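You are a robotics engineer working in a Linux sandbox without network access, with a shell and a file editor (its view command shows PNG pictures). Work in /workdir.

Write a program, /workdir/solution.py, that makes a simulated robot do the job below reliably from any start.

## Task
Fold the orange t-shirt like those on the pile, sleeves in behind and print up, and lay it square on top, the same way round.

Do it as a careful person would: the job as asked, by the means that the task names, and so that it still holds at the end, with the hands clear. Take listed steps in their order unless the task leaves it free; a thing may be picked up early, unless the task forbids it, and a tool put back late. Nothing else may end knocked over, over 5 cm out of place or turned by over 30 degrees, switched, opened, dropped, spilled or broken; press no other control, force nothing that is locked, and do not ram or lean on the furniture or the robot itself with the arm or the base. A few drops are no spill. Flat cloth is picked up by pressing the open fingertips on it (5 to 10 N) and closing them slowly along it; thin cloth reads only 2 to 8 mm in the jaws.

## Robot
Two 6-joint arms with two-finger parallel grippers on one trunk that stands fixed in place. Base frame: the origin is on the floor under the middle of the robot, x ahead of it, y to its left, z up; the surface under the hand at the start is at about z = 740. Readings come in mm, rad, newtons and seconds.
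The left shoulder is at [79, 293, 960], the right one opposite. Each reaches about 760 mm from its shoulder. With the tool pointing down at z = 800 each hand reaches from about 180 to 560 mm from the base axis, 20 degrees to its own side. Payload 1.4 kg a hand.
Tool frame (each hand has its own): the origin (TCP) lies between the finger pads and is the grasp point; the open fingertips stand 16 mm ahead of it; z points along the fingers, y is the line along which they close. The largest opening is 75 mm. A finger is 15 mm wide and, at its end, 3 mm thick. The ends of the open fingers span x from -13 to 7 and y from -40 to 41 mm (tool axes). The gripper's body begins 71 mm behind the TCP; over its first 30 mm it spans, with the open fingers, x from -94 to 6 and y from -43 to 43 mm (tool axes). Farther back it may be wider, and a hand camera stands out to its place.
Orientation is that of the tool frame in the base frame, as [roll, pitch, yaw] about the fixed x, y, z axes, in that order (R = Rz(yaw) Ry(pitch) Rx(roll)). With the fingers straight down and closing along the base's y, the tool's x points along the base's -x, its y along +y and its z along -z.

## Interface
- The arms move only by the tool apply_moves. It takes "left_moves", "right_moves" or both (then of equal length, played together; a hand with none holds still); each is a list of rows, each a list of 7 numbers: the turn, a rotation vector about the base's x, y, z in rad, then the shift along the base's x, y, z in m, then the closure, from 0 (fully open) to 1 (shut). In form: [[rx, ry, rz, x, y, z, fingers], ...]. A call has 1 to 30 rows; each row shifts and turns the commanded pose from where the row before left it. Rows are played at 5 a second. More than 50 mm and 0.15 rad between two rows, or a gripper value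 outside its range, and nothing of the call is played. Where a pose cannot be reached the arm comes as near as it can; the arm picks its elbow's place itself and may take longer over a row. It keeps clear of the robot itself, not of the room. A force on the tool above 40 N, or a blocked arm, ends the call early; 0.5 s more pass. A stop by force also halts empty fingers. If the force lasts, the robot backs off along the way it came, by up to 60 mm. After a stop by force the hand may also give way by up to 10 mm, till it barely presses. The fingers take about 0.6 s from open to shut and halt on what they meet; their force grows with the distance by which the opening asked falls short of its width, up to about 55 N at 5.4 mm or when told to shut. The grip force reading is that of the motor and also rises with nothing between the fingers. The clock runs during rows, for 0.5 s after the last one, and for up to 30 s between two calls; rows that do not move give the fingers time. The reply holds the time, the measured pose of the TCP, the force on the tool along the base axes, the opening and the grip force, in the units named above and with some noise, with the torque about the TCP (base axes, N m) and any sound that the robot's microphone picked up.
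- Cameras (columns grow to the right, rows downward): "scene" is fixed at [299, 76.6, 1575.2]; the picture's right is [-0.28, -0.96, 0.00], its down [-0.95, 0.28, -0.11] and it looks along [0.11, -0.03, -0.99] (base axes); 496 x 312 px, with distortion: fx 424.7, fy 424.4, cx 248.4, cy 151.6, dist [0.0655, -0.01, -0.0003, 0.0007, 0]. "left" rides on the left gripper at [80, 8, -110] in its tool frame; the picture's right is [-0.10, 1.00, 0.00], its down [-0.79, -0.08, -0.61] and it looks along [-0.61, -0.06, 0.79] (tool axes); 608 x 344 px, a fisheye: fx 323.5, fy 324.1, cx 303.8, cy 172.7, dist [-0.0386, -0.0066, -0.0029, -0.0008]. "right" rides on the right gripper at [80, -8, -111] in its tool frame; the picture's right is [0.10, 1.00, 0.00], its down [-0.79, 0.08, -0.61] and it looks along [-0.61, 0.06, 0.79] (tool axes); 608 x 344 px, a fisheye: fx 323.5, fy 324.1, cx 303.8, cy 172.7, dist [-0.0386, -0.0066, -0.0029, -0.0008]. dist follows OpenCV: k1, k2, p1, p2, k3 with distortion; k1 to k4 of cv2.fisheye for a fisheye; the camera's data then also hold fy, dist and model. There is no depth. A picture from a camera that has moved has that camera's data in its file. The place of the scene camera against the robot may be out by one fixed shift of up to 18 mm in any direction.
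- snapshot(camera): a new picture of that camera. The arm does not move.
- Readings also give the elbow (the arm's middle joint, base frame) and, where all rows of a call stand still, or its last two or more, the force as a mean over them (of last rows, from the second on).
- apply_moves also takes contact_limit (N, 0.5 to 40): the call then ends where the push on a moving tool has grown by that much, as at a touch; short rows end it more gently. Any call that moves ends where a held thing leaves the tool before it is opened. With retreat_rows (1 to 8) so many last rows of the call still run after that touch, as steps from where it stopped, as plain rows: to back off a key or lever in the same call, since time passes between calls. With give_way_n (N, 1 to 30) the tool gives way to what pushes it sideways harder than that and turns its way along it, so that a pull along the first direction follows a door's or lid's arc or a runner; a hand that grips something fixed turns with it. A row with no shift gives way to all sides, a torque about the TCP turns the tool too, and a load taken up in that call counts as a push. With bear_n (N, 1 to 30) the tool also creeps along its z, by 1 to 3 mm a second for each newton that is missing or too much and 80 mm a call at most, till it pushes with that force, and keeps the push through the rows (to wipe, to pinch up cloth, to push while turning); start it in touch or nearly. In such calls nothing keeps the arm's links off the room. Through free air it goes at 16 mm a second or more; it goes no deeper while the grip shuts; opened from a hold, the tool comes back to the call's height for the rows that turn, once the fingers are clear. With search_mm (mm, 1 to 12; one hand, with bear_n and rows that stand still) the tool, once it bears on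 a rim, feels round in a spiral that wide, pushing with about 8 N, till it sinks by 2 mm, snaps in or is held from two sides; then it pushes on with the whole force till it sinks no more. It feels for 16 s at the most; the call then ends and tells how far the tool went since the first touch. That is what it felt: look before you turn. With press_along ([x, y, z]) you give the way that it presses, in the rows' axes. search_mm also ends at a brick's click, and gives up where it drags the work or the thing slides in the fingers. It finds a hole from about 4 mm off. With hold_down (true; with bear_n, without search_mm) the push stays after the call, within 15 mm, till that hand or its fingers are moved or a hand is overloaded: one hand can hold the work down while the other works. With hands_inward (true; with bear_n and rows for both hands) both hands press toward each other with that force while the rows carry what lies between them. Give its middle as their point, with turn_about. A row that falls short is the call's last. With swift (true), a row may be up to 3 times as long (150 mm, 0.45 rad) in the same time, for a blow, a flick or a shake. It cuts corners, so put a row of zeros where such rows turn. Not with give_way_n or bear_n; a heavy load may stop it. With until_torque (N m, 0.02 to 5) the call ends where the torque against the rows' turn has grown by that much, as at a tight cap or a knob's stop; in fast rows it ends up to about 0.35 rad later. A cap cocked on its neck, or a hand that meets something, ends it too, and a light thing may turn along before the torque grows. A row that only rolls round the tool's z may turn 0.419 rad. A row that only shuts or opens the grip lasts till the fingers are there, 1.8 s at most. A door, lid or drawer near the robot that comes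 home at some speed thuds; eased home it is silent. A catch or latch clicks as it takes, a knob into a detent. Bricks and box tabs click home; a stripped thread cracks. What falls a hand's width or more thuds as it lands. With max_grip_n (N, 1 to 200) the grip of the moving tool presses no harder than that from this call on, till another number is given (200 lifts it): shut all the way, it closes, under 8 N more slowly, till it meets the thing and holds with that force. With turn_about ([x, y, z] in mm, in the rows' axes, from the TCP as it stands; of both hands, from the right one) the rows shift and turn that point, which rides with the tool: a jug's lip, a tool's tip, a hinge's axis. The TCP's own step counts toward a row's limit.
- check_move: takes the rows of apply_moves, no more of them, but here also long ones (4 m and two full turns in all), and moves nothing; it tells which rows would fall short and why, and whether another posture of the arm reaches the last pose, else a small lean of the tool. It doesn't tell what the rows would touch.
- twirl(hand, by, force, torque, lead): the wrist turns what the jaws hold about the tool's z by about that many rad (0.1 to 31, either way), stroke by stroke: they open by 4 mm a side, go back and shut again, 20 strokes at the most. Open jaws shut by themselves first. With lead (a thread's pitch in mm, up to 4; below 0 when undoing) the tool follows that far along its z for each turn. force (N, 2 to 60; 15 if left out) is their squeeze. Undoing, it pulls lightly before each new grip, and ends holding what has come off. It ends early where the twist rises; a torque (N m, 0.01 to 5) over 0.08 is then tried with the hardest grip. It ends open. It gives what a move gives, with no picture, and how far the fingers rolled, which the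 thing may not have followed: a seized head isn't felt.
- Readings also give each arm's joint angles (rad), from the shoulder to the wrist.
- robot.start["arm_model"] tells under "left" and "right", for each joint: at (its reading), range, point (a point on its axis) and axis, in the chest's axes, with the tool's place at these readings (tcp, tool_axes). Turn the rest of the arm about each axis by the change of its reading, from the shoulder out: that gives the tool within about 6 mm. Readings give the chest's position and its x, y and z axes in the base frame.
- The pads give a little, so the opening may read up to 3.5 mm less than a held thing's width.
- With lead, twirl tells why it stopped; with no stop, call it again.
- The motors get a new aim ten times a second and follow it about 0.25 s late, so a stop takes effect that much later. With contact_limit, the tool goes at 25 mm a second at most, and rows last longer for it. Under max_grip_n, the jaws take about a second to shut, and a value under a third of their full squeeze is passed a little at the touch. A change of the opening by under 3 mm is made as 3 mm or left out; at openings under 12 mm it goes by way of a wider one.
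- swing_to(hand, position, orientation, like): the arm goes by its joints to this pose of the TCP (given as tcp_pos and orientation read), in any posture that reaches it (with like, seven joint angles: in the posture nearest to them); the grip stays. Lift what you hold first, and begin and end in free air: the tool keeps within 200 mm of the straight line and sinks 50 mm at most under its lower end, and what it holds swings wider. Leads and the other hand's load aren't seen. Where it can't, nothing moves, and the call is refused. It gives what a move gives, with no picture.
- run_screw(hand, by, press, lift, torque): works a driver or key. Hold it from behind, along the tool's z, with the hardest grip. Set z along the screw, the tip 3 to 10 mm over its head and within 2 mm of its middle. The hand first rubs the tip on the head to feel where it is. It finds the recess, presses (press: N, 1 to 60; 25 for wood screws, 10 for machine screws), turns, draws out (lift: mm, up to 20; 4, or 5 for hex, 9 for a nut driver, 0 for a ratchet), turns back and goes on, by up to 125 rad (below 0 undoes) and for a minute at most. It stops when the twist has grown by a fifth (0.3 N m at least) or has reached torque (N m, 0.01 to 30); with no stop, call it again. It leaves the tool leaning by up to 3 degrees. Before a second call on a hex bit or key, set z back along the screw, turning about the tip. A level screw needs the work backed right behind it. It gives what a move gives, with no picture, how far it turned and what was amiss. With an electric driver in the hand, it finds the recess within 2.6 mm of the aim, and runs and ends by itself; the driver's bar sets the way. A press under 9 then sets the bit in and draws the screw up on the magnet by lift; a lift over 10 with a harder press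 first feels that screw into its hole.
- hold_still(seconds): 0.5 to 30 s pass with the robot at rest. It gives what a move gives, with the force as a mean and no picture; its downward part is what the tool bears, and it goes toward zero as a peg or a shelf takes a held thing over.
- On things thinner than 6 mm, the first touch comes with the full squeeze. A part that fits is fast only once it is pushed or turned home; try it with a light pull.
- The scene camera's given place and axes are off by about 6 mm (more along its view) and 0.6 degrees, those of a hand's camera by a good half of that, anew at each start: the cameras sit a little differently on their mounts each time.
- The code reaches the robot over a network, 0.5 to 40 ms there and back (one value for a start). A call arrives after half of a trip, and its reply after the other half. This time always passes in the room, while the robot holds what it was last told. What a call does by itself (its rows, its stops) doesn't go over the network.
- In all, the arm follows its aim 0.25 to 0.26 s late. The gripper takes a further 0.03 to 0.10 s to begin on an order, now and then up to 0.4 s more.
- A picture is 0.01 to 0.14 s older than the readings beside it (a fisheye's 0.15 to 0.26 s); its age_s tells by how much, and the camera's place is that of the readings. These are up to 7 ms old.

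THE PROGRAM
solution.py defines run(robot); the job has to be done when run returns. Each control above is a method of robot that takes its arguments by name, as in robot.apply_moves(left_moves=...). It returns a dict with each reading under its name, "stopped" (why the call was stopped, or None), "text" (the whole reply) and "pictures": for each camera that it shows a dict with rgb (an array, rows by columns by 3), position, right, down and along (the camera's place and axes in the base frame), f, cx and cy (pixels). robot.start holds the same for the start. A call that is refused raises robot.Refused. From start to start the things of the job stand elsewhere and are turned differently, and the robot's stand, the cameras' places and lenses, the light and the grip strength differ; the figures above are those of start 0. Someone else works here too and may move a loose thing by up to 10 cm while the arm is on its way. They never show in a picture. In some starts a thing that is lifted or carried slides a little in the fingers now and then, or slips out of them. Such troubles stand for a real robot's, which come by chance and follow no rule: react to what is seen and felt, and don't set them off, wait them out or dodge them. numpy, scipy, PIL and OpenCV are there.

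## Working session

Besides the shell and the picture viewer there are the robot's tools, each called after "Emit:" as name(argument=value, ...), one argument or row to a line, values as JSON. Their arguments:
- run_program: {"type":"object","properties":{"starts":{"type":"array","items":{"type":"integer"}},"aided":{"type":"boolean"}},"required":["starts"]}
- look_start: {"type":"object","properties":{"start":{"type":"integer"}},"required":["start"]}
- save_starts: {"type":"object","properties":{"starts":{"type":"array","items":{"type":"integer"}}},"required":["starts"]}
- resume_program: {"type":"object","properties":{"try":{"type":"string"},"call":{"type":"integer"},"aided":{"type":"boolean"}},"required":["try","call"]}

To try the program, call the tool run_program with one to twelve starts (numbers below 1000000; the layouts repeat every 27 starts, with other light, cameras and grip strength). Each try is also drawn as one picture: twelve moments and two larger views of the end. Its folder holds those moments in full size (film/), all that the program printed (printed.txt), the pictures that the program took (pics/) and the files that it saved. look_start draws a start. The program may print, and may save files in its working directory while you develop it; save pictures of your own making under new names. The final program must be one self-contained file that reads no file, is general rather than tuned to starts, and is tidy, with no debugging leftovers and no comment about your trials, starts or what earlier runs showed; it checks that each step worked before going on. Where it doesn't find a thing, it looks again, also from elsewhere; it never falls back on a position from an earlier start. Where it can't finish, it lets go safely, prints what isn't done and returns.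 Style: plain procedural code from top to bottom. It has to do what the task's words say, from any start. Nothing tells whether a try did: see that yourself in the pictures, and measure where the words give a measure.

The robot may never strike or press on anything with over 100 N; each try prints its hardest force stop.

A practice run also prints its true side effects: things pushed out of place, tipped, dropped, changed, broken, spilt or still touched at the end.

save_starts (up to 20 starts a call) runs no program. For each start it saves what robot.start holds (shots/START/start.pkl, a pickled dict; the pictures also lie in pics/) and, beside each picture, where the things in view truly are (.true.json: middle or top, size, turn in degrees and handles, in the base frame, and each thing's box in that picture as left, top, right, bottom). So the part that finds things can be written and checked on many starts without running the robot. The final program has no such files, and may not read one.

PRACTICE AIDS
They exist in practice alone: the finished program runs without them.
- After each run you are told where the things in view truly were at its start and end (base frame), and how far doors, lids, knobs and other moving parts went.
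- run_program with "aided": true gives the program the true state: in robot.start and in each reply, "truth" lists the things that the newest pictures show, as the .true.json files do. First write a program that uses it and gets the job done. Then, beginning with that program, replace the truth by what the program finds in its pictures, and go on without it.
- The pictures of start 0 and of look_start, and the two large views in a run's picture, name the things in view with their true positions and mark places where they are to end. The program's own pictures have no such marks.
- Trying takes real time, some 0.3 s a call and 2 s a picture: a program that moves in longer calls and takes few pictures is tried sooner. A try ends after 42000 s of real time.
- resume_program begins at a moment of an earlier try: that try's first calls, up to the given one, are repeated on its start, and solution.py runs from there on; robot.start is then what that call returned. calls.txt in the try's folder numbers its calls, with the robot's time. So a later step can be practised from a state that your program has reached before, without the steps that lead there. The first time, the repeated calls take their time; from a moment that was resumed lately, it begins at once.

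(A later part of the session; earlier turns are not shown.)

```bash
cd /workdir/runs; grep -h '!!' 011_start*/log.txt | sed 's/[0-9.]\+/N/g' | cut -c1-130 | sort | uniq -c | sort -rn | head; grep -c "offset.*None" 011_start*/log.txt | tr '\n' ' '; grep -h offset 011_start*/log.txt | awk '{printf "%.0f ",$3}'; echo; grep -h "^pile" 011_start*/log.txt | cut -c1-80; grep -h "^coarse\|^survey" 011_start*/log.txt | sed 's/{.*//;s/\[.*\]//' | awk '{printf "%s %.2f ",substr($1,1,1),$2}'; grep -h -B1 '!!' 011_start*/log.txt | grep "^ c" | awk '{print $2}' | sort | uniq -c
```

```text
011_start0/log.txt:0 011_start1/log.txt:0 011_start10/log.txt:0 011_start11/log.txt:0 011_start12/log.txt:0 011_start13/log.txt:0 011_start3/log.txt:0 011_start4/log.txt:1 011_start6/log.txt:0 011_start7/log.txt:0 011_start8/log.txt:1 011_start9/log.txt:0 3 3 -1 -3 5 2 7 5 1 -5 -0 -4 -0 6 3 3 -0 5 2 -5 7 -0 -1 2 -3 8 -0 9 2 3 -2 -1 4 1 8 2 4 9 -0 4 -2 5 2 -3 2 -3 -3 2 6 -0 -2 2 3 3 1 0 -1 0 -9 -3 -3 3 8 3 -0 -2 2 2 0 8 2 -4 2 -3 6 2 0 2 -4 5 -1 4 0 -1 5 
pile [ 336.5 -443.     2.4] [ 335.7 -440.2   -0.5] 0.9923076923076923
pile [ 341.7 -408.9    9.1] [ 340.8 -407.7    7. ] 0.9931506849315068
pile [ 329.  -437.3   -5.8] [ 328.  -436.8   -7.3] 0.9913793103448276
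pile [ 344.  -334.5  -11.6] [ 344.1 -331.9  -14.3] 1.0
pile [ 388.5 -366.1   -5.2] [ 388.  -365.9   -6.4] 1.0
pile [ 267.1 -534.1    9.4] [ 264.7 -532.5    8.6] 1.0
pile [ 329.9 -437.1   -9.9] [ 330.  -434.8  -12.5] 1.0
pile [ 225.6 -260.   -22.2] [ 226.  -257.4  -25. ] 1.0
pile [ 301.5 -536.2   31.9] [ 301.5 -538.2   31.4] 0.9846153846153847
pile [ 303.1 -386.9   -8.1] [ 302.8 -384.6  -10.9] 0.9852941176470589
pile [ 235.6 -459.8   11.5] [ 235.  -467.3   18.9] 0.7209302325581395
pile [ 318.3 -454.7   18.7] [ 317.  -454.5   17.4] 1.0
c 0.85 s 0.99 c 0.71 s 0.99 c 0.90 s 1.00 c 0.92 s 1.00 c 0.96 s 1.00 c 0.93 s 1.00 c 0.93 s 0.96 c 0.86 s 0.99 c 0.94 s 0.99 c 0.92 s 1.00 c 0.92 s 0.98 c 0.74 s 0.99 
```

```bash
cd /workdir/dev; ls; wc -l core.py grasp.py pile.py e9.py devhead.py; cat mk.sh; cat devhead.py
```

```text
cal1.py
cal2.py
cal3.py
cal4.py
cal5.py
cal6.py
cam.py
core.py
crop.py
devhead.py
dry8.py
dry9.py
e1.py
e2.py
e3.py
e4.py
e5.py
e6.py
e7.py
e8.py
e9.py
fake.py
fit1.py
fitL.py
fitbody.py
fitbody2.py
gr.py
grasp.py
grasp_old.py
ik.py
kin.py
lg.sh
lib0.py
lib1.py
mk.sh
mont.py
offl.py
pile.py
sheet.py
stack.py
steps.py
t_fl.py
t_len.py
t_pile.py
t_sc.py
t_survey.py
t_x.py
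tab.py
tedge.py
tips.py
vis.py
zoom.py
  363 core.py
   77 grasp.py
   38 pile.py
  156 e9.py
   27 devhead.py
  661 total
cd /workdir/dev; cat devhead.py "$@" > ../solution.py; python3 -m py_compile ../solution.py
import time, pickle, os, sys
import numpy as np
np.set_printoptions(precision=1, suppress=True, linewidth=200)
CENTRES={0:(529,-1),1:(456,-15),2:(508,68),3:(475,-42),4:(440,63),5:(528,-52),6:(473,43),7:(524,19),8:(449,44),9:(486,3),10:(513,11),11:(453,130),12:(496,42),13:(438,-129)}
def log(*a):
    with open('log.txt','a') as f: print(*a,file=f)
def trace(at,part):
    r=state['reading']; state['n']+=1
    out=f" c{state['n']} {sys._getframe(2).f_code.co_name if sys._getframe(2).f_code.co_name!='go' else sys._getframe(3).f_code.co_name} t={r['clock']:.0f}/{time.time()-state['t0']:.0f}"
    for h in part:
        p,R=pose(h); q,Q,w=at[h]
        out+=f" |{h[0]} {np.round(p).astype(int)} e={np.round(p-q).astype(int)} re={np.degrees(Rotation.from_matrix(R@Q.T).magnitude()):.0f} tilt={np.degrees(np.arccos(min(1,-R[2,2]))):.0f} op={r[h+'_opening']}"
    log(out)
    for l in r['text'].split('\n'):
        if 'joints allow' not in l and 'so far' not in l and (':' not in l[:45] or 'reach' in l or 'stop' in l or 'sound' in l): log('   !!',l.replace('out of reach, approached as far as the arm can','OOR')[:200])
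def truth(name='orange t-shirt'):
    t=[x for x in (state.get('truth') or []) if x['name']==name]
    return max(t,key=lambda x:x['centre'][2]) if t else None
def layout(robot):
    T=[x for x in robot.start['truth'] if x['name']=='orange t-shirt'][0]
    return [k for k,c in CENTRES.items() if np.hypot(*(np.array(c)-T['centre'][:2]))<3][0]
def plan_picture(name,views,corner=(130,-380),shape=(640,760),cell=1.,z=743):
    ims=[top_view(v,corner,shape,cell,z)[::-1,::-1] for v in views]
    cv2.imwrite(name+'.png',np.hstack(ims)[...,::-1])
def keep(name,**kw):
    pickle.dump(dict(error=state['error'],opening=state['opening'],n=state['n'],**kw),open(name+'.pkl','wb'))
    log('KEEP',name,'call',state['n'])
```

```bash
cd /workdir/dev; cat core.py
```

```text
import cv2
import numpy as np
from scipy import ndimage
from scipy.interpolate import CubicSpline
from scipy.optimize import least_squares
from scipy.spatial.transform import Rotation

SIDE = {'left': 1, 'right': -1}
HAND = {1: 'left', -1: 'right'}
UP = np.array([0., 0., 1.])
TIP = np.array([-3., 0., 16.])      # middle of the fingertips in the tool frame
TABLE = 740.
CLOTH = TABLE + 3

PILE_TOP = TABLE + 42
LENGTH, WIDTH = 229., 189.          # of a folded shirt
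FLOWER = 83.                        # from a folded shirt's fold edge to the middle of its flower

# Outlines of an open and of a folded shirt, as (along toward the collar, across from the middle).
HALF_SHIRT = np.array([(0, 167), (257, 167), (247, 205), (341, 257), (397, 167), (439, 72), (453, 55), (439, 22)], float)
HALF_FOLDED = np.array([(3, 45), (14, 82), (50, 88), (207, 91), (224, 48), (214, 14)], float)
SHIRT, FOLDED = (np.vstack([half * [1, -1], half[::-1]]) for half in (HALF_SHIRT, HALF_FOLDED))

# Expected size of the errors: camera shift and turn, then for an arm its six joint offsets and its shift.
SPREAD = {'scene': np.array([12, 12, 15, .6, .6, .6]),
          'left': np.array([2, 2, 2, .5, .4, .4, .6, .5, .8, 3, 2, 3, 20, 6, 6])}
SPREAD['right'] = SPREAD['left']

state = {}


class Trouble(Exception):
    """A step cannot be finished."""


# ---------------------------------------------------------------- geometry

def turn(axis, degrees):
    return cv2.Rodrigues(np.radians(degrees) * np.asarray(axis, float))[0]


def heading(degrees):
    return np.array([np.cos(np.radians(degrees)), np.sin(np.radians(degrees)), 0.])


def bearing(vector):
    return np.degrees(np.arctan2(vector[1], vector[0]))


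def lean(axes, tilt, toward):
    """Tilt a tool so that its fingers point toward the given bearing."""
    return turn(heading(toward - 90), tilt) @ axes


def tool(yaw=0., tilt=0., toward=0.):
    """Tool axes with the fingers down and the camera on the side opposite to yaw."""
    return lean(turn(UP, yaw) @ np.diag([-1., 1., -1.]), tilt, toward)


def place(frame, along, across, z=TABLE):
    """The point with these coordinates in a frame (x, y, yaw) on the table."""
    return np.array([frame[0], frame[1], z]) + along * heading(frame[2]) + across * heading(frame[2] + 90)


def within(frame, points):
    """The (along, across) coordinates of points in a frame."""
    return (np.asarray(points)[..., :2] - frame[:2]) @ turn(UP, frame[2])[:2, :2]


# ---------------------------------------------------------------- the arms

def joints(hand, tip, axes):
    """A point on each joint's axis, and the axes, for a tool pose as the motors read it."""
    wrist = tip - axes @ (TIP + [44, 0, 166.3])
    base = np.array([60., 300. * SIDE[hand], 960.])
    out = heading(bearing(wrist - base))
    across = np.cross(UP, out)
    link = axes[:, 2] - across * (axes[:, 2] @ across)
    link /= np.linalg.norm(link)
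    shoulder, forearm_end = base + 20 * out, wrist - 74 * link
    span = np.linalg.norm(forearm_end - shoulder)
    line = (forearm_end - shoulder) / span
    part = (264 ** 2 - 252.2 ** 2 + span ** 2) / (2 * span)
    elbow = shoulder + part * line + np.sqrt(max(264 ** 2 - part ** 2, 0)) * np.cross(line, across)
    return (np.array([base, shoulder, elbow, forearm_end, wrist, wrist]),
            np.array([UP, across, across, across, np.cross(link, across), axes[:, 2]]))


def arm_error(posture, error):
    """The turn and shift that take what the motors read to where it truly is."""
    rotation, shift = np.eye(3), error[12:15]
    for point, axis, offset in zip(*posture, error[6:12]):
        step = turn(axis, offset)
        rotation, shift = rotation @ step, shift + rotation @ (point - step @ point)
    return rotation, shift


def read_pose(hand):
    axes = Rotation.from_euler('xyz', state['reading'][hand + '_orientation']).as_matrix()
    return np.array(state['reading'][hand + '_tcp_pos']) + axes @ TIP, axes


def pose(hand):
    """Where the fingertips truly are."""
    tip, axes = read_pose(hand)
    rotation, shift = arm_error(joints(hand, tip, axes), state['error'][hand])
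    return rotation @ tip + shift, rotation @ axes


def as_read(hand, tip, axes):
    """What the motors must read for the fingertips to be truly at this pose."""
    read = tip, axes
    for _ in range(2):
        rotation, shift = arm_error(joints(hand, *read), state['error'][hand])
        read = rotation.T @ (tip - shift), rotation.T @ axes
    return read


def in_reach(hand, tip, axes):
    points, _ = joints(hand, *as_read(hand, tip, axes))
    wrist_bend = (points[3] - points[2]) @ (points[4] - points[3]) / (252.2 * 74)
    return np.linalg.norm(points[3] - points[1]) < 494 and wrist_bend > -.14


def reaching(hand, tip, axes, toward=None):
    """The pose with the tool leaned just far enough to be in reach: first toward a bearing, then along the arm."""
    outward = bearing(tip - [60, 300 * SIDE[hand], 0])
    for tilt in range(80):
        first = 0 if toward is None else min(tilt, 32)
        leaned = lean(lean(axes, first, toward or 0), tilt - first, outward)
        if in_reach(hand, tip, leaned):
            return tip, leaned
    return tip, lean(axes, 60, outward)


def move(ways, step=40., rows=1, **options):
    """Take each hand through its list of (tip, axes, opening); None keeps a value."""
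    at = {hand: (*pose(hand), state['opening'][hand]) for hand in ways}
    paths = {hand: [(*read_pose(hand), None)] for hand in ways}
    for goals in zip(*ways.values()):
        ends = {hand: tuple(old if new is None else new for old, new in zip(at[hand], goal))
                for hand, goal in zip(ways, goals)}
        turns = {hand: Rotation.from_matrix(ends[hand][1] @ at[hand][1].T).as_rotvec() for hand in ways}
        count = int(np.ceil(max([rows] + [np.linalg.norm(ends[hand][0] - at[hand][0]) / step for hand in ways]
                                + [np.linalg.norm(t) / .125 for t in turns.values()])))
        for hand, (tip, axes, opening) in at.items():
            for k in np.arange(1, count + 1) / count:
                read = as_read(hand, tip + k * (ends[hand][0] - tip), cv2.Rodrigues(k * turns[hand])[0] @ axes)
                paths[hand].append((*read, opening + k * (ends[hand][2] - opening)))
        at = ends
    moves = {hand: [np.r_[Rotation.from_matrix(b[1] @ a[1].T).as_rotvec(),
                          (b[0] - b[1] @ TIP - a[0] + a[1] @ TIP) / 1000, np.clip(1 - b[2] / 75, 0, 1)].tolist()
                    for a, b in zip(path, path[1:])] for hand, path in paths.items()}
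    for first in range(0, max(map(len, moves.values())), 30):
        part = {hand: rows_of[first:first + 30] for hand, rows_of in moves.items()}
        state['reading'] = state['robot'].apply_moves(**{hand + '_moves': r for hand, r in part.items()}, **options)
        trace(at, part)  #DEV
        for hand, rows_of in part.items():
            state['opening'][hand] = 75 * (1 - rows_of[-1][6])
        if state['reading']['stopped']:
            return False
    return True


def go(goals, **options):
    return move({hand: [goal] for hand, goal in goals.items()}, **options)


def rest():
    state['reading'] = state['robot'].hold_still(seconds=.5)
    state['n'] += 1  #DEV


def park(hands=tuple(SIDE)):
    """Lift the hands and take them to their own sides, out of the scene camera's view."""
    ways = {}
    for hand in hands:
        tip, axes = pose(hand)
        above = np.array([max(tip[0], 280), tip[1], max(tip[2], 870)])
        ways[hand] = [(*reaching(hand, above, axes), None),
                      (np.array([280., 440. * SIDE[hand], 930.]), tool(20 * SIDE[hand]), 75)]
    move(ways, step=44)


# ---------------------------------------------------------------- seeing

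def colours(rgb):
    """The smoothed picture and its masks of orange cloth and of blue table."""
    image = cv2.GaussianBlur(rgb.astype(np.float32), (0, 0), .7) + 4
    red, green, blue = image.transpose(2, 0, 1)
    return image, (red > 1.3 * green) & (red > 1.6 * blue) & (red > 45), (blue > 1.2 * red) & (blue > 30)


def cloth_edges(rgb):
    """Pixels where cloth meets table, to a fraction of a pixel, and the directions out of the cloth."""
    image, cloth, table = colours(rgb)
    cloth = cv2.morphologyEx(cloth.astype(np.uint8), cv2.MORPH_OPEN, np.ones((3, 3), np.uint8))
    contours = cv2.findContours(cloth, cv2.RETR_EXTERNAL, cv2.CHAIN_APPROX_NONE)[0]
    pixels = np.vstack([c[::3, 0] for c in contours if len(c) > 40] + [np.zeros((0, 2), int)])
    slope = np.gradient(cv2.GaussianBlur(cloth.astype(np.float32), (0, 0), 2))
    outward = -np.stack(slope[::-1], -1)[pixels[:, 1], pixels[:, 0]]
    outward /= np.linalg.norm(outward, axis=1, keepdims=True) + 1e-9
    steps = np.arange(-4, 5.1, .5)
    probes = (pixels[:, None] + steps[:, None] * outward[:, None]).transpose(2, 0, 1)[::-1]
    on_cloth, on_table, redness = (ndimage.map_coordinates(layer.astype(np.float32), probes, order=1)
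                                   for layer in (cloth, table, image[..., 0] - image[..., 2]))
    clean = (on_cloth[:, :3].min(1) > .5) & (on_table[:, -3:].min(1) > .5)
    inside, outside = redness[:, :3].mean(1, keepdims=True), redness[:, -3:].mean(1, keepdims=True)
    depth = np.clip((redness - outside) / np.maximum(inside - outside, 1), 0, 1).sum(1, keepdims=True)
    return (pixels + (steps[0] - .25 + depth / 2) * outward)[clean], outward[clean]


def rays(picture, pixels):
    """The directions of pixels in the camera's own axes."""
    if not len(pixels):
        return np.zeros((0, 3))
    matrix = np.array([[picture['f'], 0, picture['cx']], [0, picture['fy'], picture['cy']], [0, 0, 1.]])
    undistort = cv2.fisheye.undistortPoints if picture['model'] == 'fisheye' else cv2.undistortPoints
    flat = undistort(np.asarray(pixels, float).reshape(-1, 1, 2), matrix, np.array(picture['dist'], float))
    return np.c_[flat[:, 0], np.ones(len(flat))]


def look(camera):
    """Take a picture and note its cloth edges and the arm's posture."""
    reply = state['robot'].snapshot(camera=camera)
    state['n'] += 1; state['truth'] = reply.get('truth')  #DEV
    view = dict(reply['pictures'][camera], camera=camera)
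    view['axes'] = np.array([view['right'], view['down'], view['along']]).T
    pixels, outward = cloth_edges(view['rgb'])
    view['edge'], view['next'] = rays(view, pixels), rays(view, pixels + outward[:, ::-1] * [-1, 1])
    if camera in SIDE:
        view['posture'] = joints(camera, *read_pose(camera))
    return view


def camera_pose(view, errors=None):
    error = (errors or state['error'])[view['camera']]
    position, axes = view['position'] + view['axes'] @ error[:3], view['axes'] @ turn(error[3:6], 1)
    if view['camera'] in SIDE:
        rotation, shift = arm_error(view['posture'], error)
        position, axes = rotation @ position + shift, rotation @ axes
    return position, axes


def on_level(camera, directions, z):
    """Where a camera's rays meet the level plane at height z."""
    position, axes = camera
    directions = directions @ axes.T
    return position[:2] + directions[:, :2] * (z - position[2]) / np.minimum(directions[:, 2:], -.05)


def edge_points(view, frame, z=CLOTH):
    """A view's cloth edges and their outward normals in a frame, and how far each point can be trusted."""
    camera = camera_pose(view)
    points = on_level(camera, view['edge'], z)
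    tangent = within(frame, on_level(camera, view['next'], z)) - within(frame, points)
    normals = np.c_[-tangent[:, 1], tangent[:, 0]] / (np.linalg.norm(tangent, axis=1, keepdims=True) + 1e-9)
    distance = np.hypot(np.linalg.norm(points - camera[0][:2], axis=1), camera[0][2] - z)
    trust = np.full(len(points), .7) if view['camera'] == 'scene' else (distance < 520) * 250 / np.maximum(distance, 200)
    return within(frame, points), normals, trust


def top_view(view, corner, shape, cell, z=CLOTH):
    """The picture redrawn as seen from straight above: rows along x, columns along y, black where unseen."""
    position, axes = camera_pose(view)
    grid = np.stack([*(np.indices(shape) * cell + np.reshape(corner, (2, 1, 1))), np.full(shape, z)], -1)
    local = ((grid - position) @ axes).reshape(-1, 1, 3)
    ahead = local[..., 2] > .45 * np.linalg.norm(local, axis=2)
    matrix = np.array([[view['f'], 0, view['cx']], [0, view['fy'], view['cy']], [0, 0, 1.]])
    project = cv2.fisheye.projectPoints if view['model'] == 'fisheye' else cv2.projectPoints
    pixels = project(local, np.zeros(3), np.zeros(3), matrix, np.array(view['dist'], float))[0]
    pixels = np.where(ahead[..., None], pixels, -9).reshape(*shape, 2).astype(np.float32)
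    return cv2.remap(view['rgb'], pixels, None, cv2.INTER_LINEAR)


def match_outline(views, outline, yaws, z=CLOTH):
    """The frame in which an outline covers most cloth and least table, and the share of it seen as cloth."""
    corner, shape, cell = np.array([-200., -1000.]), (260, 340), 5.
    votes = np.zeros(shape, np.float32)
    for view in views:
        _, cloth, table = colours(top_view(view, corner, shape, cell, z))
        votes += cloth.astype(np.float32) - table
    votes = np.sign(votes)
    middle = (outline.min(0) + outline.max(0)) / 2
    radius = int(np.linalg.norm(outline - middle, axis=1).max() / cell) + 7
    best = (-np.inf,)
    for yaw in yaws:
        mask = np.zeros((2 * radius + 1,) * 2, np.uint8)
        cv2.fillPoly(mask, [np.round((outline - middle) @ turn(UP, -yaw)[:2, :2] / cell + radius).astype(np.int32)[:, ::-1]], 1)
        rim = cv2.dilate(mask, np.ones((11, 11), np.uint8)) - mask
        _, score, _, (column, row) = cv2.minMaxLoc(cv2.matchTemplate(votes, mask.astype(np.float32) - rim, cv2.TM_CCORR))
        if score > best[0]:
            seen = votes[row:row + len(mask), column:column + len(mask)][mask > 0].mean()
            best = (score, np.r_[corner + (np.array([row, column]) + radius) * cell, yaw], seen)
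    return np.r_[place(best[1], *-middle)[:2], best[1][2]], best[2]


def nearest_sides(points, normals, outline):
    """For each edge point the nearest side of an outline that faces its way: distance, a point on it, its normal."""
    sides = np.roll(outline, -1, 0) - outline
    facing = np.c_[sides[:, 1], -sides[:, 0]] / np.linalg.norm(sides, axis=1, keepdims=True)
    offsets = points[:, None] - outline
    share = np.clip((offsets * sides).sum(2) / (sides * sides).sum(1), 0, 1)
    gaps = np.linalg.norm(offsets - share[..., None] * sides, axis=2) + 1000 * (normals @ facing.T < .8)
    nearest = gaps.argmin(1)
    return gaps.min(1), outline[nearest], facing[nearest]


def fit_outline(views, outline, frame, calibrate=(), gates=(30, 15, 8), z=CLOTH):
    """Refine an outline's frame, and the errors of the named cameras, on the edges seen.

    Also gives the share of the edge points near the outline that lie on it."""
    cuts = np.cumsum([3] + [len(SPREAD[name]) for name in calibrate])
    for gate in np.repeat(gates, 2):
        pairs, all_gaps = [], []
        for view in views:
            points, normals, trust = edge_points(view, frame, z)
            gaps, anchors, facing = nearest_sides(points, normals, outline)
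            weight = trust * (gaps < gate) / np.hypot(1, 4 * gaps / gate)
            pairs.append((view, anchors, facing, weight))
            all_gaps.append(gaps[trust > 0])

        def misfit(x):
            errors = dict(state['error'], **dict(zip(calibrate, np.split(x, cuts)[1:])))
            terms = [weight * ((within(x[:3], on_level(camera_pose(view, errors), view['edge'], z)) - anchors) * facing).sum(1)
                     for view, anchors, facing, weight in pairs]
            return np.concatenate(terms + [5 * errors[name] / SPREAD[name] for name in calibrate] + [.02 * (x[:3] - frame)])

        x = least_squares(misfit, np.concatenate([frame] + [state['error'][name] for name in calibrate]), max_nfev=4).x
        frame = x[:3]
        state['error'].update(zip(calibrate, np.split(x, cuts)[1:]))
    gaps = np.concatenate(all_gaps)
    return frame, (gaps < 6).sum() / max((gaps < 40).sum(), 40)


def survey():
    """Find the open shirt and, from its outline in several views, the errors of the arms and cameras."""
    views = [look(hand) for hand in SIDE]
    park()
    views.append(look('scene'))
    frame, seen = match_outline(views[-1:], SHIRT, range(-180, 180, 4))
    frame = fit_outline(views[-1:], SHIRT, frame, ['scene'])[0]
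    log('coarse', frame, seen)  #DEV
    for stations in ([(60, 170, 900, 15), (60, 170, 900, 15)], [(230, 140, 890, -80)] * 2, [(300, 240, 815, 0)] * 2, [(50, 150, 815, 75)] * 2):
        goals = {}
        for hand, (along, across, z, yaw) in zip(SIDE, stations):
            tip = place(frame, along, SIDE[hand] * (across + 40), z)
            tip[0] = max(tip[0], 290)
            yaw = np.clip(SIDE[hand] * yaw + frame[2] - bearing(tip - [60, 300 * SIDE[hand], 0]), -100, 100) + bearing(tip - [60, 300 * SIDE[hand], 0])
            goals[hand] = (*reaching(hand, tip, tool(yaw)), 75)
        go(goals, step=44)
        rest()
        views += [look(hand) for hand in SIDE]
    frame, share = fit_outline(views, SHIRT, frame, list(SPREAD), (60, 30, 15, 8))
    log('survey', frame, share, state['error'])  #DEV
    state['views'] = views  #DEV
    return frame


def begin(robot):
    state.update(robot=robot, reading=robot.start, error={name: np.zeros(len(spread)) for name, spread in SPREAD.items()},
                 opening={hand: robot.start[hand + '_opening'] for hand in SIDE})
    state.update(n=0, t0=time.time())  #DEV
```

```bash
cd /workdir/dev; cat grasp.py pile.py
```

```text
def look_at(hand, target, yaw, distance=400.):
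    """Look down at a point with a hand's camera, from as near the given yaw as the arm allows."""
    toward = bearing(target - [60, 300 * SIDE[hand], 0])
    for swerve, tilt in ((swerve, tilt) for swerve in range(0, 130, 12) for tilt in range(0, 55, 3)):
        axes = lean(tool(free_yaw(hand, target, yaw + SIDE[hand] * swerve)), tilt, toward)
        tip = target + axes @ (np.array([-83, 0, 126.]) - distance * np.array([-.51, 0, .86]))
        if in_reach(hand, tip, axes) and tip[0] > 240:
            break
    go({hand: (tip, axes, 75)}, step=44)
    rest()
    return look(hand)


def free_yaw(hand, tip, yaw, limit=103):
    """The nearest yaw that the wrist's last joint allows at a place."""
    arm = bearing(tip - [60, 300 * SIDE[hand], 0])
    return arm + np.clip(yaw - arm, -limit, limit)


def edge_offset(views, point, outward, z=CLOTH, window=30, gate=35):
    """How far beyond a point, along the bearing outward, the cloth's edge is seen; None where there is none."""
    points, normals, trust = map(np.concatenate, zip(*(edge_points(view, np.r_[point[:2], outward], z) for view in views)))
    near = (abs(points[:, 0]) < gate) & (abs(points[:, 1]) < window) & (normals[:, 0] > .75) & (trust > 0)
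    if near.sum() < 4:
        return None
    points, normals = points[near], normals[near]
    return np.median(points[:, 0] + points[:, 1] * np.median(normals[:, 1] / normals[:, 0]))


# ---------------------------------------------------------------- taking hold of cloth

def holds(hand):
    return state['reading'][hand + '_opening'] > .8


def scoop(grasps, inset, opening=45., z=CLOTH):
    """Take cloth by an edge or a corner, given as hand: (point, the edges' outward bearings, tool axes).

    The inner finger pins the cloth while the outer one slides in from the bare table and stands the edge up."""
    points = {hand: point for hand, (point, _, _) in grasps.items()}
    outward = {hand: heading(np.mean(edges)) for hand, (_, edges, _) in grasps.items()}
    hands, tools = list(grasps), {}
    for hand, (point, edges, axes) in grasps.items():
        across = np.cross(UP, outward[hand])
        across *= np.sign(across @ (point - [60, 300 * SIDE[hand], 0]))
        for tip in (point - outward[hand] * inset, point + outward[hand] * (opening / 2 - inset) + UP * 20):
            axes = reaching(hand, tip, axes, bearing(across))[1]
        tools[hand] = axes

    def above(height):
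        return {hand: (points[hand] + outward[hand] * (opening / 2 - inset) + UP * height, tools[hand], opening)
                for hand in hands}

    go({hand: (*reaching(hand, tip, axes), opening) for hand, (tip, axes, _) in above(85 + z - CLOTH).items()}, step=44)
    for attempt in range(3):
        go(above(50 + z - CLOTH))
        go(above(34 + z - CLOTH))
        for hand in hands:
            view = look(hand)
            for edge in grasps[hand][1]:
                offset = edge_offset([view], points[hand], edge, z)
                log('   offset', hand, offset)  #DEV
                points[hand] = points[hand] + heading(edge) * (offset or 0)
        go(above(12))
        bear = dict(bear_n=6, press_along=[0, 0, -1], rows=5)
        go({hand: (None, None, None) for hand in hands}, **bear)
        for hand in hands: look(hand)  #DEV
        go({hand: (pose(hand)[0] - outward[hand] * (opening / 2 - 1), None, 0) for hand in hands}, **bear)
        for hand in hands: look(hand); log('   held', hand, round((points[hand] - pose(hand)[0]) @ outward[hand]), state['reading'][hand + '_opening'])  #DEV
        hands = [hand for hand in hands if not holds(hand)]
        if not hands:
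            return points
        go({hand: (pose(hand)[0] + UP * 40, None, 20) for hand in hands})
        inset += 4
    raise Trouble('the cloth could not be picked up')


# ---------------------------------------------------------------- finding the pile

def find_print(view, z=PILE_TOP):
    """The frame of a folded shirt that lies print up, from its flower and the lettering below it; or None."""
    corner, cell = np.array([0., -1000.]), 2.5
    image, cloth, table = colours(top_view(view, corner, (400, 800), cell, z))
    if not cloth.any():
        return None
    light = ~cloth & ~table & (image[..., 1] > 1.25 * np.median(image[cloth][:, 1]))
    holes, count = ndimage.label(ndimage.binary_fill_holes(cloth) & ~cloth)
    areas = ndimage.sum(light, holes, np.arange(count + 1))[1:] * cell ** 2
    if not count or not 2500 < areas.max() < 9000:
        return None
    flower = corner + cell * np.argwhere(holes == areas.argmax() + 1).mean(0)
    letters = corner + cell * np.argwhere(light & ndimage.binary_dilation(cloth, iterations=3)) - flower
    letters = letters[abs(np.linalg.norm(letters, axis=1) - 82) < 24]
    yaw = bearing(-letters.mean(0)) if len(letters) > 30 else 0.
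    return np.r_[flower - FLOWER * heading(yaw)[:2], yaw]


def find_pile(guess=None):
    """The frame of the pile's top shirt, with its origin in the middle of the fold edge, and the hand on its side."""
    stations = [np.array([x, y * s, PILE_TOP]) for s in (-1, 1) for x, y in ((380, 430), (300, 330), (300, 560), (540, 450))]
    for station in ([] if guess is None else [place(guess, 100, 0, PILE_TOP)]) + stations:
        hand = HAND[np.sign(station[1])]
        pile = find_print(look_at(hand, station, 0))
        if pile is None:
            continue
        view = look_at(hand, place(pile, 105, 0, PILE_TOP), pile[2])
        pile = find_print(view)
        if pile is not None:
            fitted, share = fit_outline([view], FOLDED, pile, gates=(25, 12, 8), z=PILE_TOP - 10)
            log('pile', pile, fitted, share)  #DEV
            if share > .5:
                return fitted
    raise Trouble('the pile was not found')
```

```bash
cd /workdir/dev; cat e9.py
```

```text
def fold_sleeve(frame,s,u=324,H=65,F=94.,top=22,inset=16,sweep=35):
    hand=HAND[s]; e=205+(u-247)*52/94; p=place(frame,u,s*e); out=heading(frame[2]+90*s)
    R=tool(frame[2],5,frame[2]-90*s)
    scoop({hand:(p,[frame[2]+90*s],R)},inset)
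    tip=pose(hand)[0]; z0=tip[2]; a,b=within(frame,tip); r=s*b-F
    way=[]; R0=tool(frame[2])
    go({hand:(tip+UP*26,None,0)})
    for t in np.arange(1,11)/10:
        q=place(frame,a,s*(F+r*np.cos(np.pi*t)),z0+top+(H-top)*abs(np.sin(np.pi*t))**.7)
        way.append((*reaching(hand,q,R0,frame[2]),0))
    move({hand:way[:-2]},step=46); move({hand:way[-2:]},step=46); look(hand)
    log('before sweep',fit_outline([look('scene')],SHIRT,frame,gates=(25,12,8)))
    if sweep: move({hand:[(*reaching(hand,q-out*14,R0,frame[2]),28),(*reaching(hand,q-out*sweep,R0,frame[2]),28)]},rows=2)
    else: go({hand:(*reaching(hand,q-out*8,R0,frame[2]),60)},rows=3)
    look(hand)
    go({hand:(*reaching(hand,q-out*(sweep or 8)+UP*70,R0,frame[2]),None)})
    park([hand]); v=look('scene'); plan_picture('step%d'%(1 if s<0 else 2),[v]); log(truth())
    return v

def side_at(views,frame,u,s,guess=95,z=CLOTH+4):
    o=edge_offset(views,place(frame,u,s*guess),frame[2]+90*s,z,25,45)
    return np.nan if o is None else s*(guess+o)

def both_views(frame,u):
    hand='left' if place(frame,u,0)[1]>-40 else 'right'
    v=look_at(hand,place(frame,u,0),frame[2]-90*SIDE[hand]); park([hand])
    return [v,look('scene')]

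def box(length,width): return np.array([(-1,-1),(1,-1),(1,1),(-1,1)])*[length/2,width/2]

def measure(views,frame,length,width,z):
    for gates in ((60,35),(25,)):
        frame,share=fit_outline(views,box(length,width),frame,gates=gates,z=z)
        o=[edge_offset(views,place(frame,*(np.array([length,width])/2*heading(b)[:2])),frame[2]+b,z,70,35) for b in (0,90,180,270)]
        o=[-(o[k-2] or 0) if o[k] is None else o[k] for k in range(4)]
        frame=np.r_[place(frame,(o[0]-o[2])/2,(o[1]-o[3])/2)[:2],frame[2]]; length+=o[0]+o[2]; width+=o[1]+o[3]
    log('MEASURE',frame,round(length),round(width),round(share,2))
    return frame,length,width

def corner_tool(hand,point,heading_,s,inward=6,tilt=24):
    yaw=free_yaw(hand,point,heading_+s*45)
    return lean(tool(yaw,inward,yaw-90*s),tilt,yaw+180)

def fold_half(frame,views,H=130,reach=395,inset=28,top=36,sweep=38):
    us=np.array([30,100,170,240,310,390]); prof={s:np.array([side_at(views,frame,u,s) for u in us]) for s in (1,-1)}
    log('profile',prof[1],prof[-1],'width',prof[1]-prof[-1])
    m=(prof[1]+prof[-1])/2; ok=np.isfinite(m); k1,k0=np.polyfit(us[ok],m[ok],1)
    grasps={}
    for s,hand in HAND.items():
        v=prof[s][0] if np.isfinite(prof[s][0]) else s*92
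        p=place(frame,0,v); p=p-heading(frame[2])*(edge_offset(views,p-heading(frame[2]+90*s)*25,frame[2]+180,gate=45) or 0)
        grasps[hand]=(p,[frame[2]+180*s,frame[2]+90*s],corner_tool(hand,p,frame[2],s))
    frame=np.r_[place(frame,0,k0)[:2],frame[2]+np.degrees(k1)]
    pts=scoop(grasps,inset,z=CLOTH+3)
    tips={h:pose(h)[0] for h in SIDE}; loc={h:within(frame,tips[h]) for h in SIDE}; hem=np.mean([within(frame,pts[h])[0] for h in SIDE])
    go({h:(tips[h]+UP*26,None,0) for h in SIDE})
    pull=max(0,(min(t[0] for t in tips.values())-235)/np.cos(np.radians(frame[2])))
    ways={h:[] for h in SIDE}; ends={}; half=(loc['left'][1]-loc['right'][1])/2; depth=np.mean([l[0] for l in loc.values()])-hem
    land=hem+reach-depth; log('hem',hem,loc,'depth',depth,'pull',pull)
    for s,h in HAND.items():
        a,b=loc[h]; z0=tips[h][2]; R=pose(h)[1]
        end=place(frame,land-pull,s*half); R1=tool(free_yaw(h,end,frame[2]+s*80),22,frame[2]-90*s); w=Rotation.from_matrix(R1@R.T).as_rotvec()
        ways[h].append((place(frame,a-pull,b,z0+14),R,0))
        for t in np.arange(1,13)/12:
            k=(1-np.cos(np.pi*t))/2
            q=place(frame,a-pull+k*(land-a),b+min(1,2*k)*(s*half-b),z0+14+(top-14)*t+(H-25)*abs(np.sin(np.pi*t))**.8)
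            ways[h].append((*reaching(h,q,cv2.Rodrigues(k*w)[0]@R),0))
        ends[h]=q,R1
    move({h:w[:-2] for h,w in ways.items()},step=40); move({h:w[-2:] for h,w in ways.items()},step=30); look('right'); look('left')
    f=heading(frame[2])
    move({h:[(*reaching(h,q+f*14,R),28),(*reaching(h,q+f*sweep,R),28)] for h,(q,R) in ends.items()},rows=2); look('right')
    go({h:(*reaching(h,q+f*(sweep-5)+UP*70,R),28) for h,(q,R) in ends.items()})
    park()
    return np.r_[place(frame,hem+330-pull,0)[:2],frame[2]]

def packet_views(frame,name,z=752):
    views=both_views(frame,0)
    plan_picture(name,views,corner=frame[:2]-200,shape=(400,400),z=z); log(truth())
    return measure(views,frame,232,190,z)

def trail(path,direction,L=125):
    """The directions that a towed thing takes along the hand's path."""
    pivot=path[0]-L*heading(direction); out=[direction]
    for a,b in zip(path,path[1:]):
        for k in np.arange(1,6)/5:
            p=a+k*(b-a); direction+=(bearing(p-pivot)-direction+180)%360-180; pivot=p-L*heading(direction)
        out.append(direction)
    return np.array(out)

def watch(pile):
    p=np.array([420,330,930.]); b=bearing(place(pile,130,0)-p)
    go({'left':(p,tool(b+15,33,b),75)},step=44)

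def round_path(q0,th,pile,bite,margin,aim=0):
    base=np.array([60,-300,0]); best=None
    while margin>70 and (np.linalg.norm((place(pile,LENGTH+margin,40)-base)[:2])>675 or place(pile,LENGTH+margin,0)[0]>715): margin-=5
    for swing in range(0,60,3):
        K=np.array([q0,place(pile,LENGTH+margin,100),place(pile,LENGTH+margin-45,-swing),place(pile,170,-swing*.45),place(pile,bite,0)]); K[:,2]=TABLE
        sk=np.r_[0,np.cumsum(np.linalg.norm(np.diff(K,axis=0),axis=1)**.5)]
        fine=CubicSpline(sk,K,bc_type='natural')(np.linspace(0,sk[-1],200)); run=np.r_[0,np.cumsum(np.linalg.norm(np.diff(fine,axis=0),axis=1))]
        path=fine[np.searchsorted(run,np.linspace(0,run[-1]-.01,int(run[-1]/30)))]
        yaws=trail(path,th)
        if yaws[-1]+180-pile[2]<aim: break
    log('round',th,'margin',margin,'swing',swing,'left',yaws[-1]+180-pile[2],within(pile,path).round().astype(int).tolist())
    return path,yaws

def roll_round(frame,length,width,pile,H=90,lift=28,zr=22,inset=24,margin=140,sweep=35,aim=1):
    h='right'; p=place(frame,-length/2,0); R=tool(frame[2]+90,11,frame[2])
    scoop({h:(p,[frame[2]+180],R)},inset,inset+20.,z=752)
    tip=pose(h)[0]; z0=tip[2]; go({h:(tip+UP*26,None,0)}); bite=inset-4
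    T=np.array([255.,min(tip[1]+170,215),z0+12]); path=np.linspace(tip+UP*12,T,7); yaws=trail(path,frame[2]+180)-180; th=yaws[-1]
    move({h:[(*reaching(h,q,tool(free_yaw(h,q,y+90))),0) for q,y in zip(path[1:],yaws[1:])]},step=40); look(h); look('scene')
    way=[]
    for t in np.arange(1,15)/14:
        k=(1-np.cos(np.pi*t*.85))/(1-np.cos(np.pi*.85)); q=T+heading(th)*(2*(length-inset)+10)*k; q[2]=z0+12+25*t+(H-28)*abs(np.sin(np.pi*t**1.3))**.7
        way.append((*reaching(h,q,tool(free_yaw(h,q,th+90))),0))
    for part in (way[:8],way[8:]):
        move({h:part},step=35); look(h)
    look('scene'); watch(pile)
    path,yaws=round_path(q,th,pile,bite,margin,aim); uv=within(pile,path)
    gap=np.hypot(np.maximum(uv[:,0]-LENGTH,0),np.maximum(abs(uv[:,1])-WIDTH/2,0))
    path[:,2]=np.where(gap>0,np.interp(gap,[90,190],[PILE_TOP+lift,z0+25]),np.interp(uv[:,0],[40,200],[PILE_TOP+zr,PILE_TOP+lift]))
    way=[(*reaching(h,q,tool(free_yaw(h,q,y+90,112))),0) for q,y in zip(path[1:],yaws[1:])]
    for part in (way[:-11],way[-11:-6],way[-6:-1]):
        move({h:part},step=35); look('left'); look(h)
    move({h:way[-1:]},rows=2); look(h); look('scene')
    q=path[-1]; f=heading(pile[2])
    move({h:[(q-f*14,None,28),(q-f*sweep,None,28)]},rows=2); look(h)
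    go({h:(q-f*(sweep-10)+UP*80,None,28)})

def final(pile,name='final'):
    look('left'); v=look_at('right',place(pile,105,0,800),pile[2]); T=truth(); P=truth('folded orange t-shirt'); log(T)
    c=place(pile,115,0)[:2]; t=top_view(v,c-200,(400,400),1,800); t=cv2.warpAffine(t,cv2.getRotationMatrix2D((200,200),-pile[2],1),(400,400))
    cv2.rectangle(t,(200-95,200-115),(200+94,200+114),(0,255,0),1); cv2.imwrite(name+'.png',t[30:370,40:360][::-1,::-1,::-1])
    if P:
        tp=np.r_[place(np.r_[P['centre'][:2],P['yaw']+90],-114.5,0)[:2],P['yaw']+90]; log('PILE now in seen frame',within(pile,tp[:2]).round(),round(tp[2]-pile[2],1),P['centre'][2]); pile=tp
    if T: log('RESULT corners',within(pile,np.array(T['corners'])).round().astype(int).tolist(),'own',within(pile,np.array(T['own_corners'])).round().astype(int).tolist(),'neck',within(pile,np.array(T['neck'])).round(),'top',T['top_z'])
    look_at('right',place(pile,105,0,800),pile[2]-80,330)

def run(robot):
    begin(robot); st=layout(robot); frame=survey(); park()
    side=[dict(inset=16,H=65,top=22,sweep=35),dict(inset=22,H=65,top=24,sweep=45),dict(inset=16,H=80,top=26,sweep=0)][{0:0,3:0,8:0,9:0,12:0,1:1,4:1,10:1,13:1,6:2,7:2,11:2}.get(st,0)]
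    log('FOLD right',side); v=fold_sleeve(frame,-1,**side)
    new,share=fit_outline([v],SHIRT,frame,gates=(25,12,8)); log('refit',frame,new,share); frame=new
    log('FOLD left'); fold_sleeve(frame,1,**dict(side,top=side['top']+5))
    views=both_views(frame,220); plan_picture('strip',views); keep('sides',frame=frame)
    log('FOLD half'); frame=fold_half(frame,views)
    frame,length,width=packet_views(frame,'packet')
    pile=find_pile(); P=truth('folded orange t-shirt'); tp=np.r_[place(np.r_[P['centre'][:2],P['yaw']+90],-114.5,0)[:2],P['yaw']+90]
    log('PILE true in seen frame',within(pile,tp[:2]).round(),round(tp[2]-pile[2],1))
    keep('half',frame=frame,pile=pile,length=length,width=width)
    kw=dict(inset={0:20,1:20,4:20,9:20,3:26,6:26,8:26,12:26,7:32,10:32,11:26,13:20}.get(st,24),H={0:80,3:80,7:80,8:80,13:80,11:80}.get(st,100),zr={1:16,6:16,10:16,11:16,13:16,3:16}.get(st,26))
    log('FOLD round',kw); roll_round(frame,length,width,pile,**kw)
    final(pile)
```

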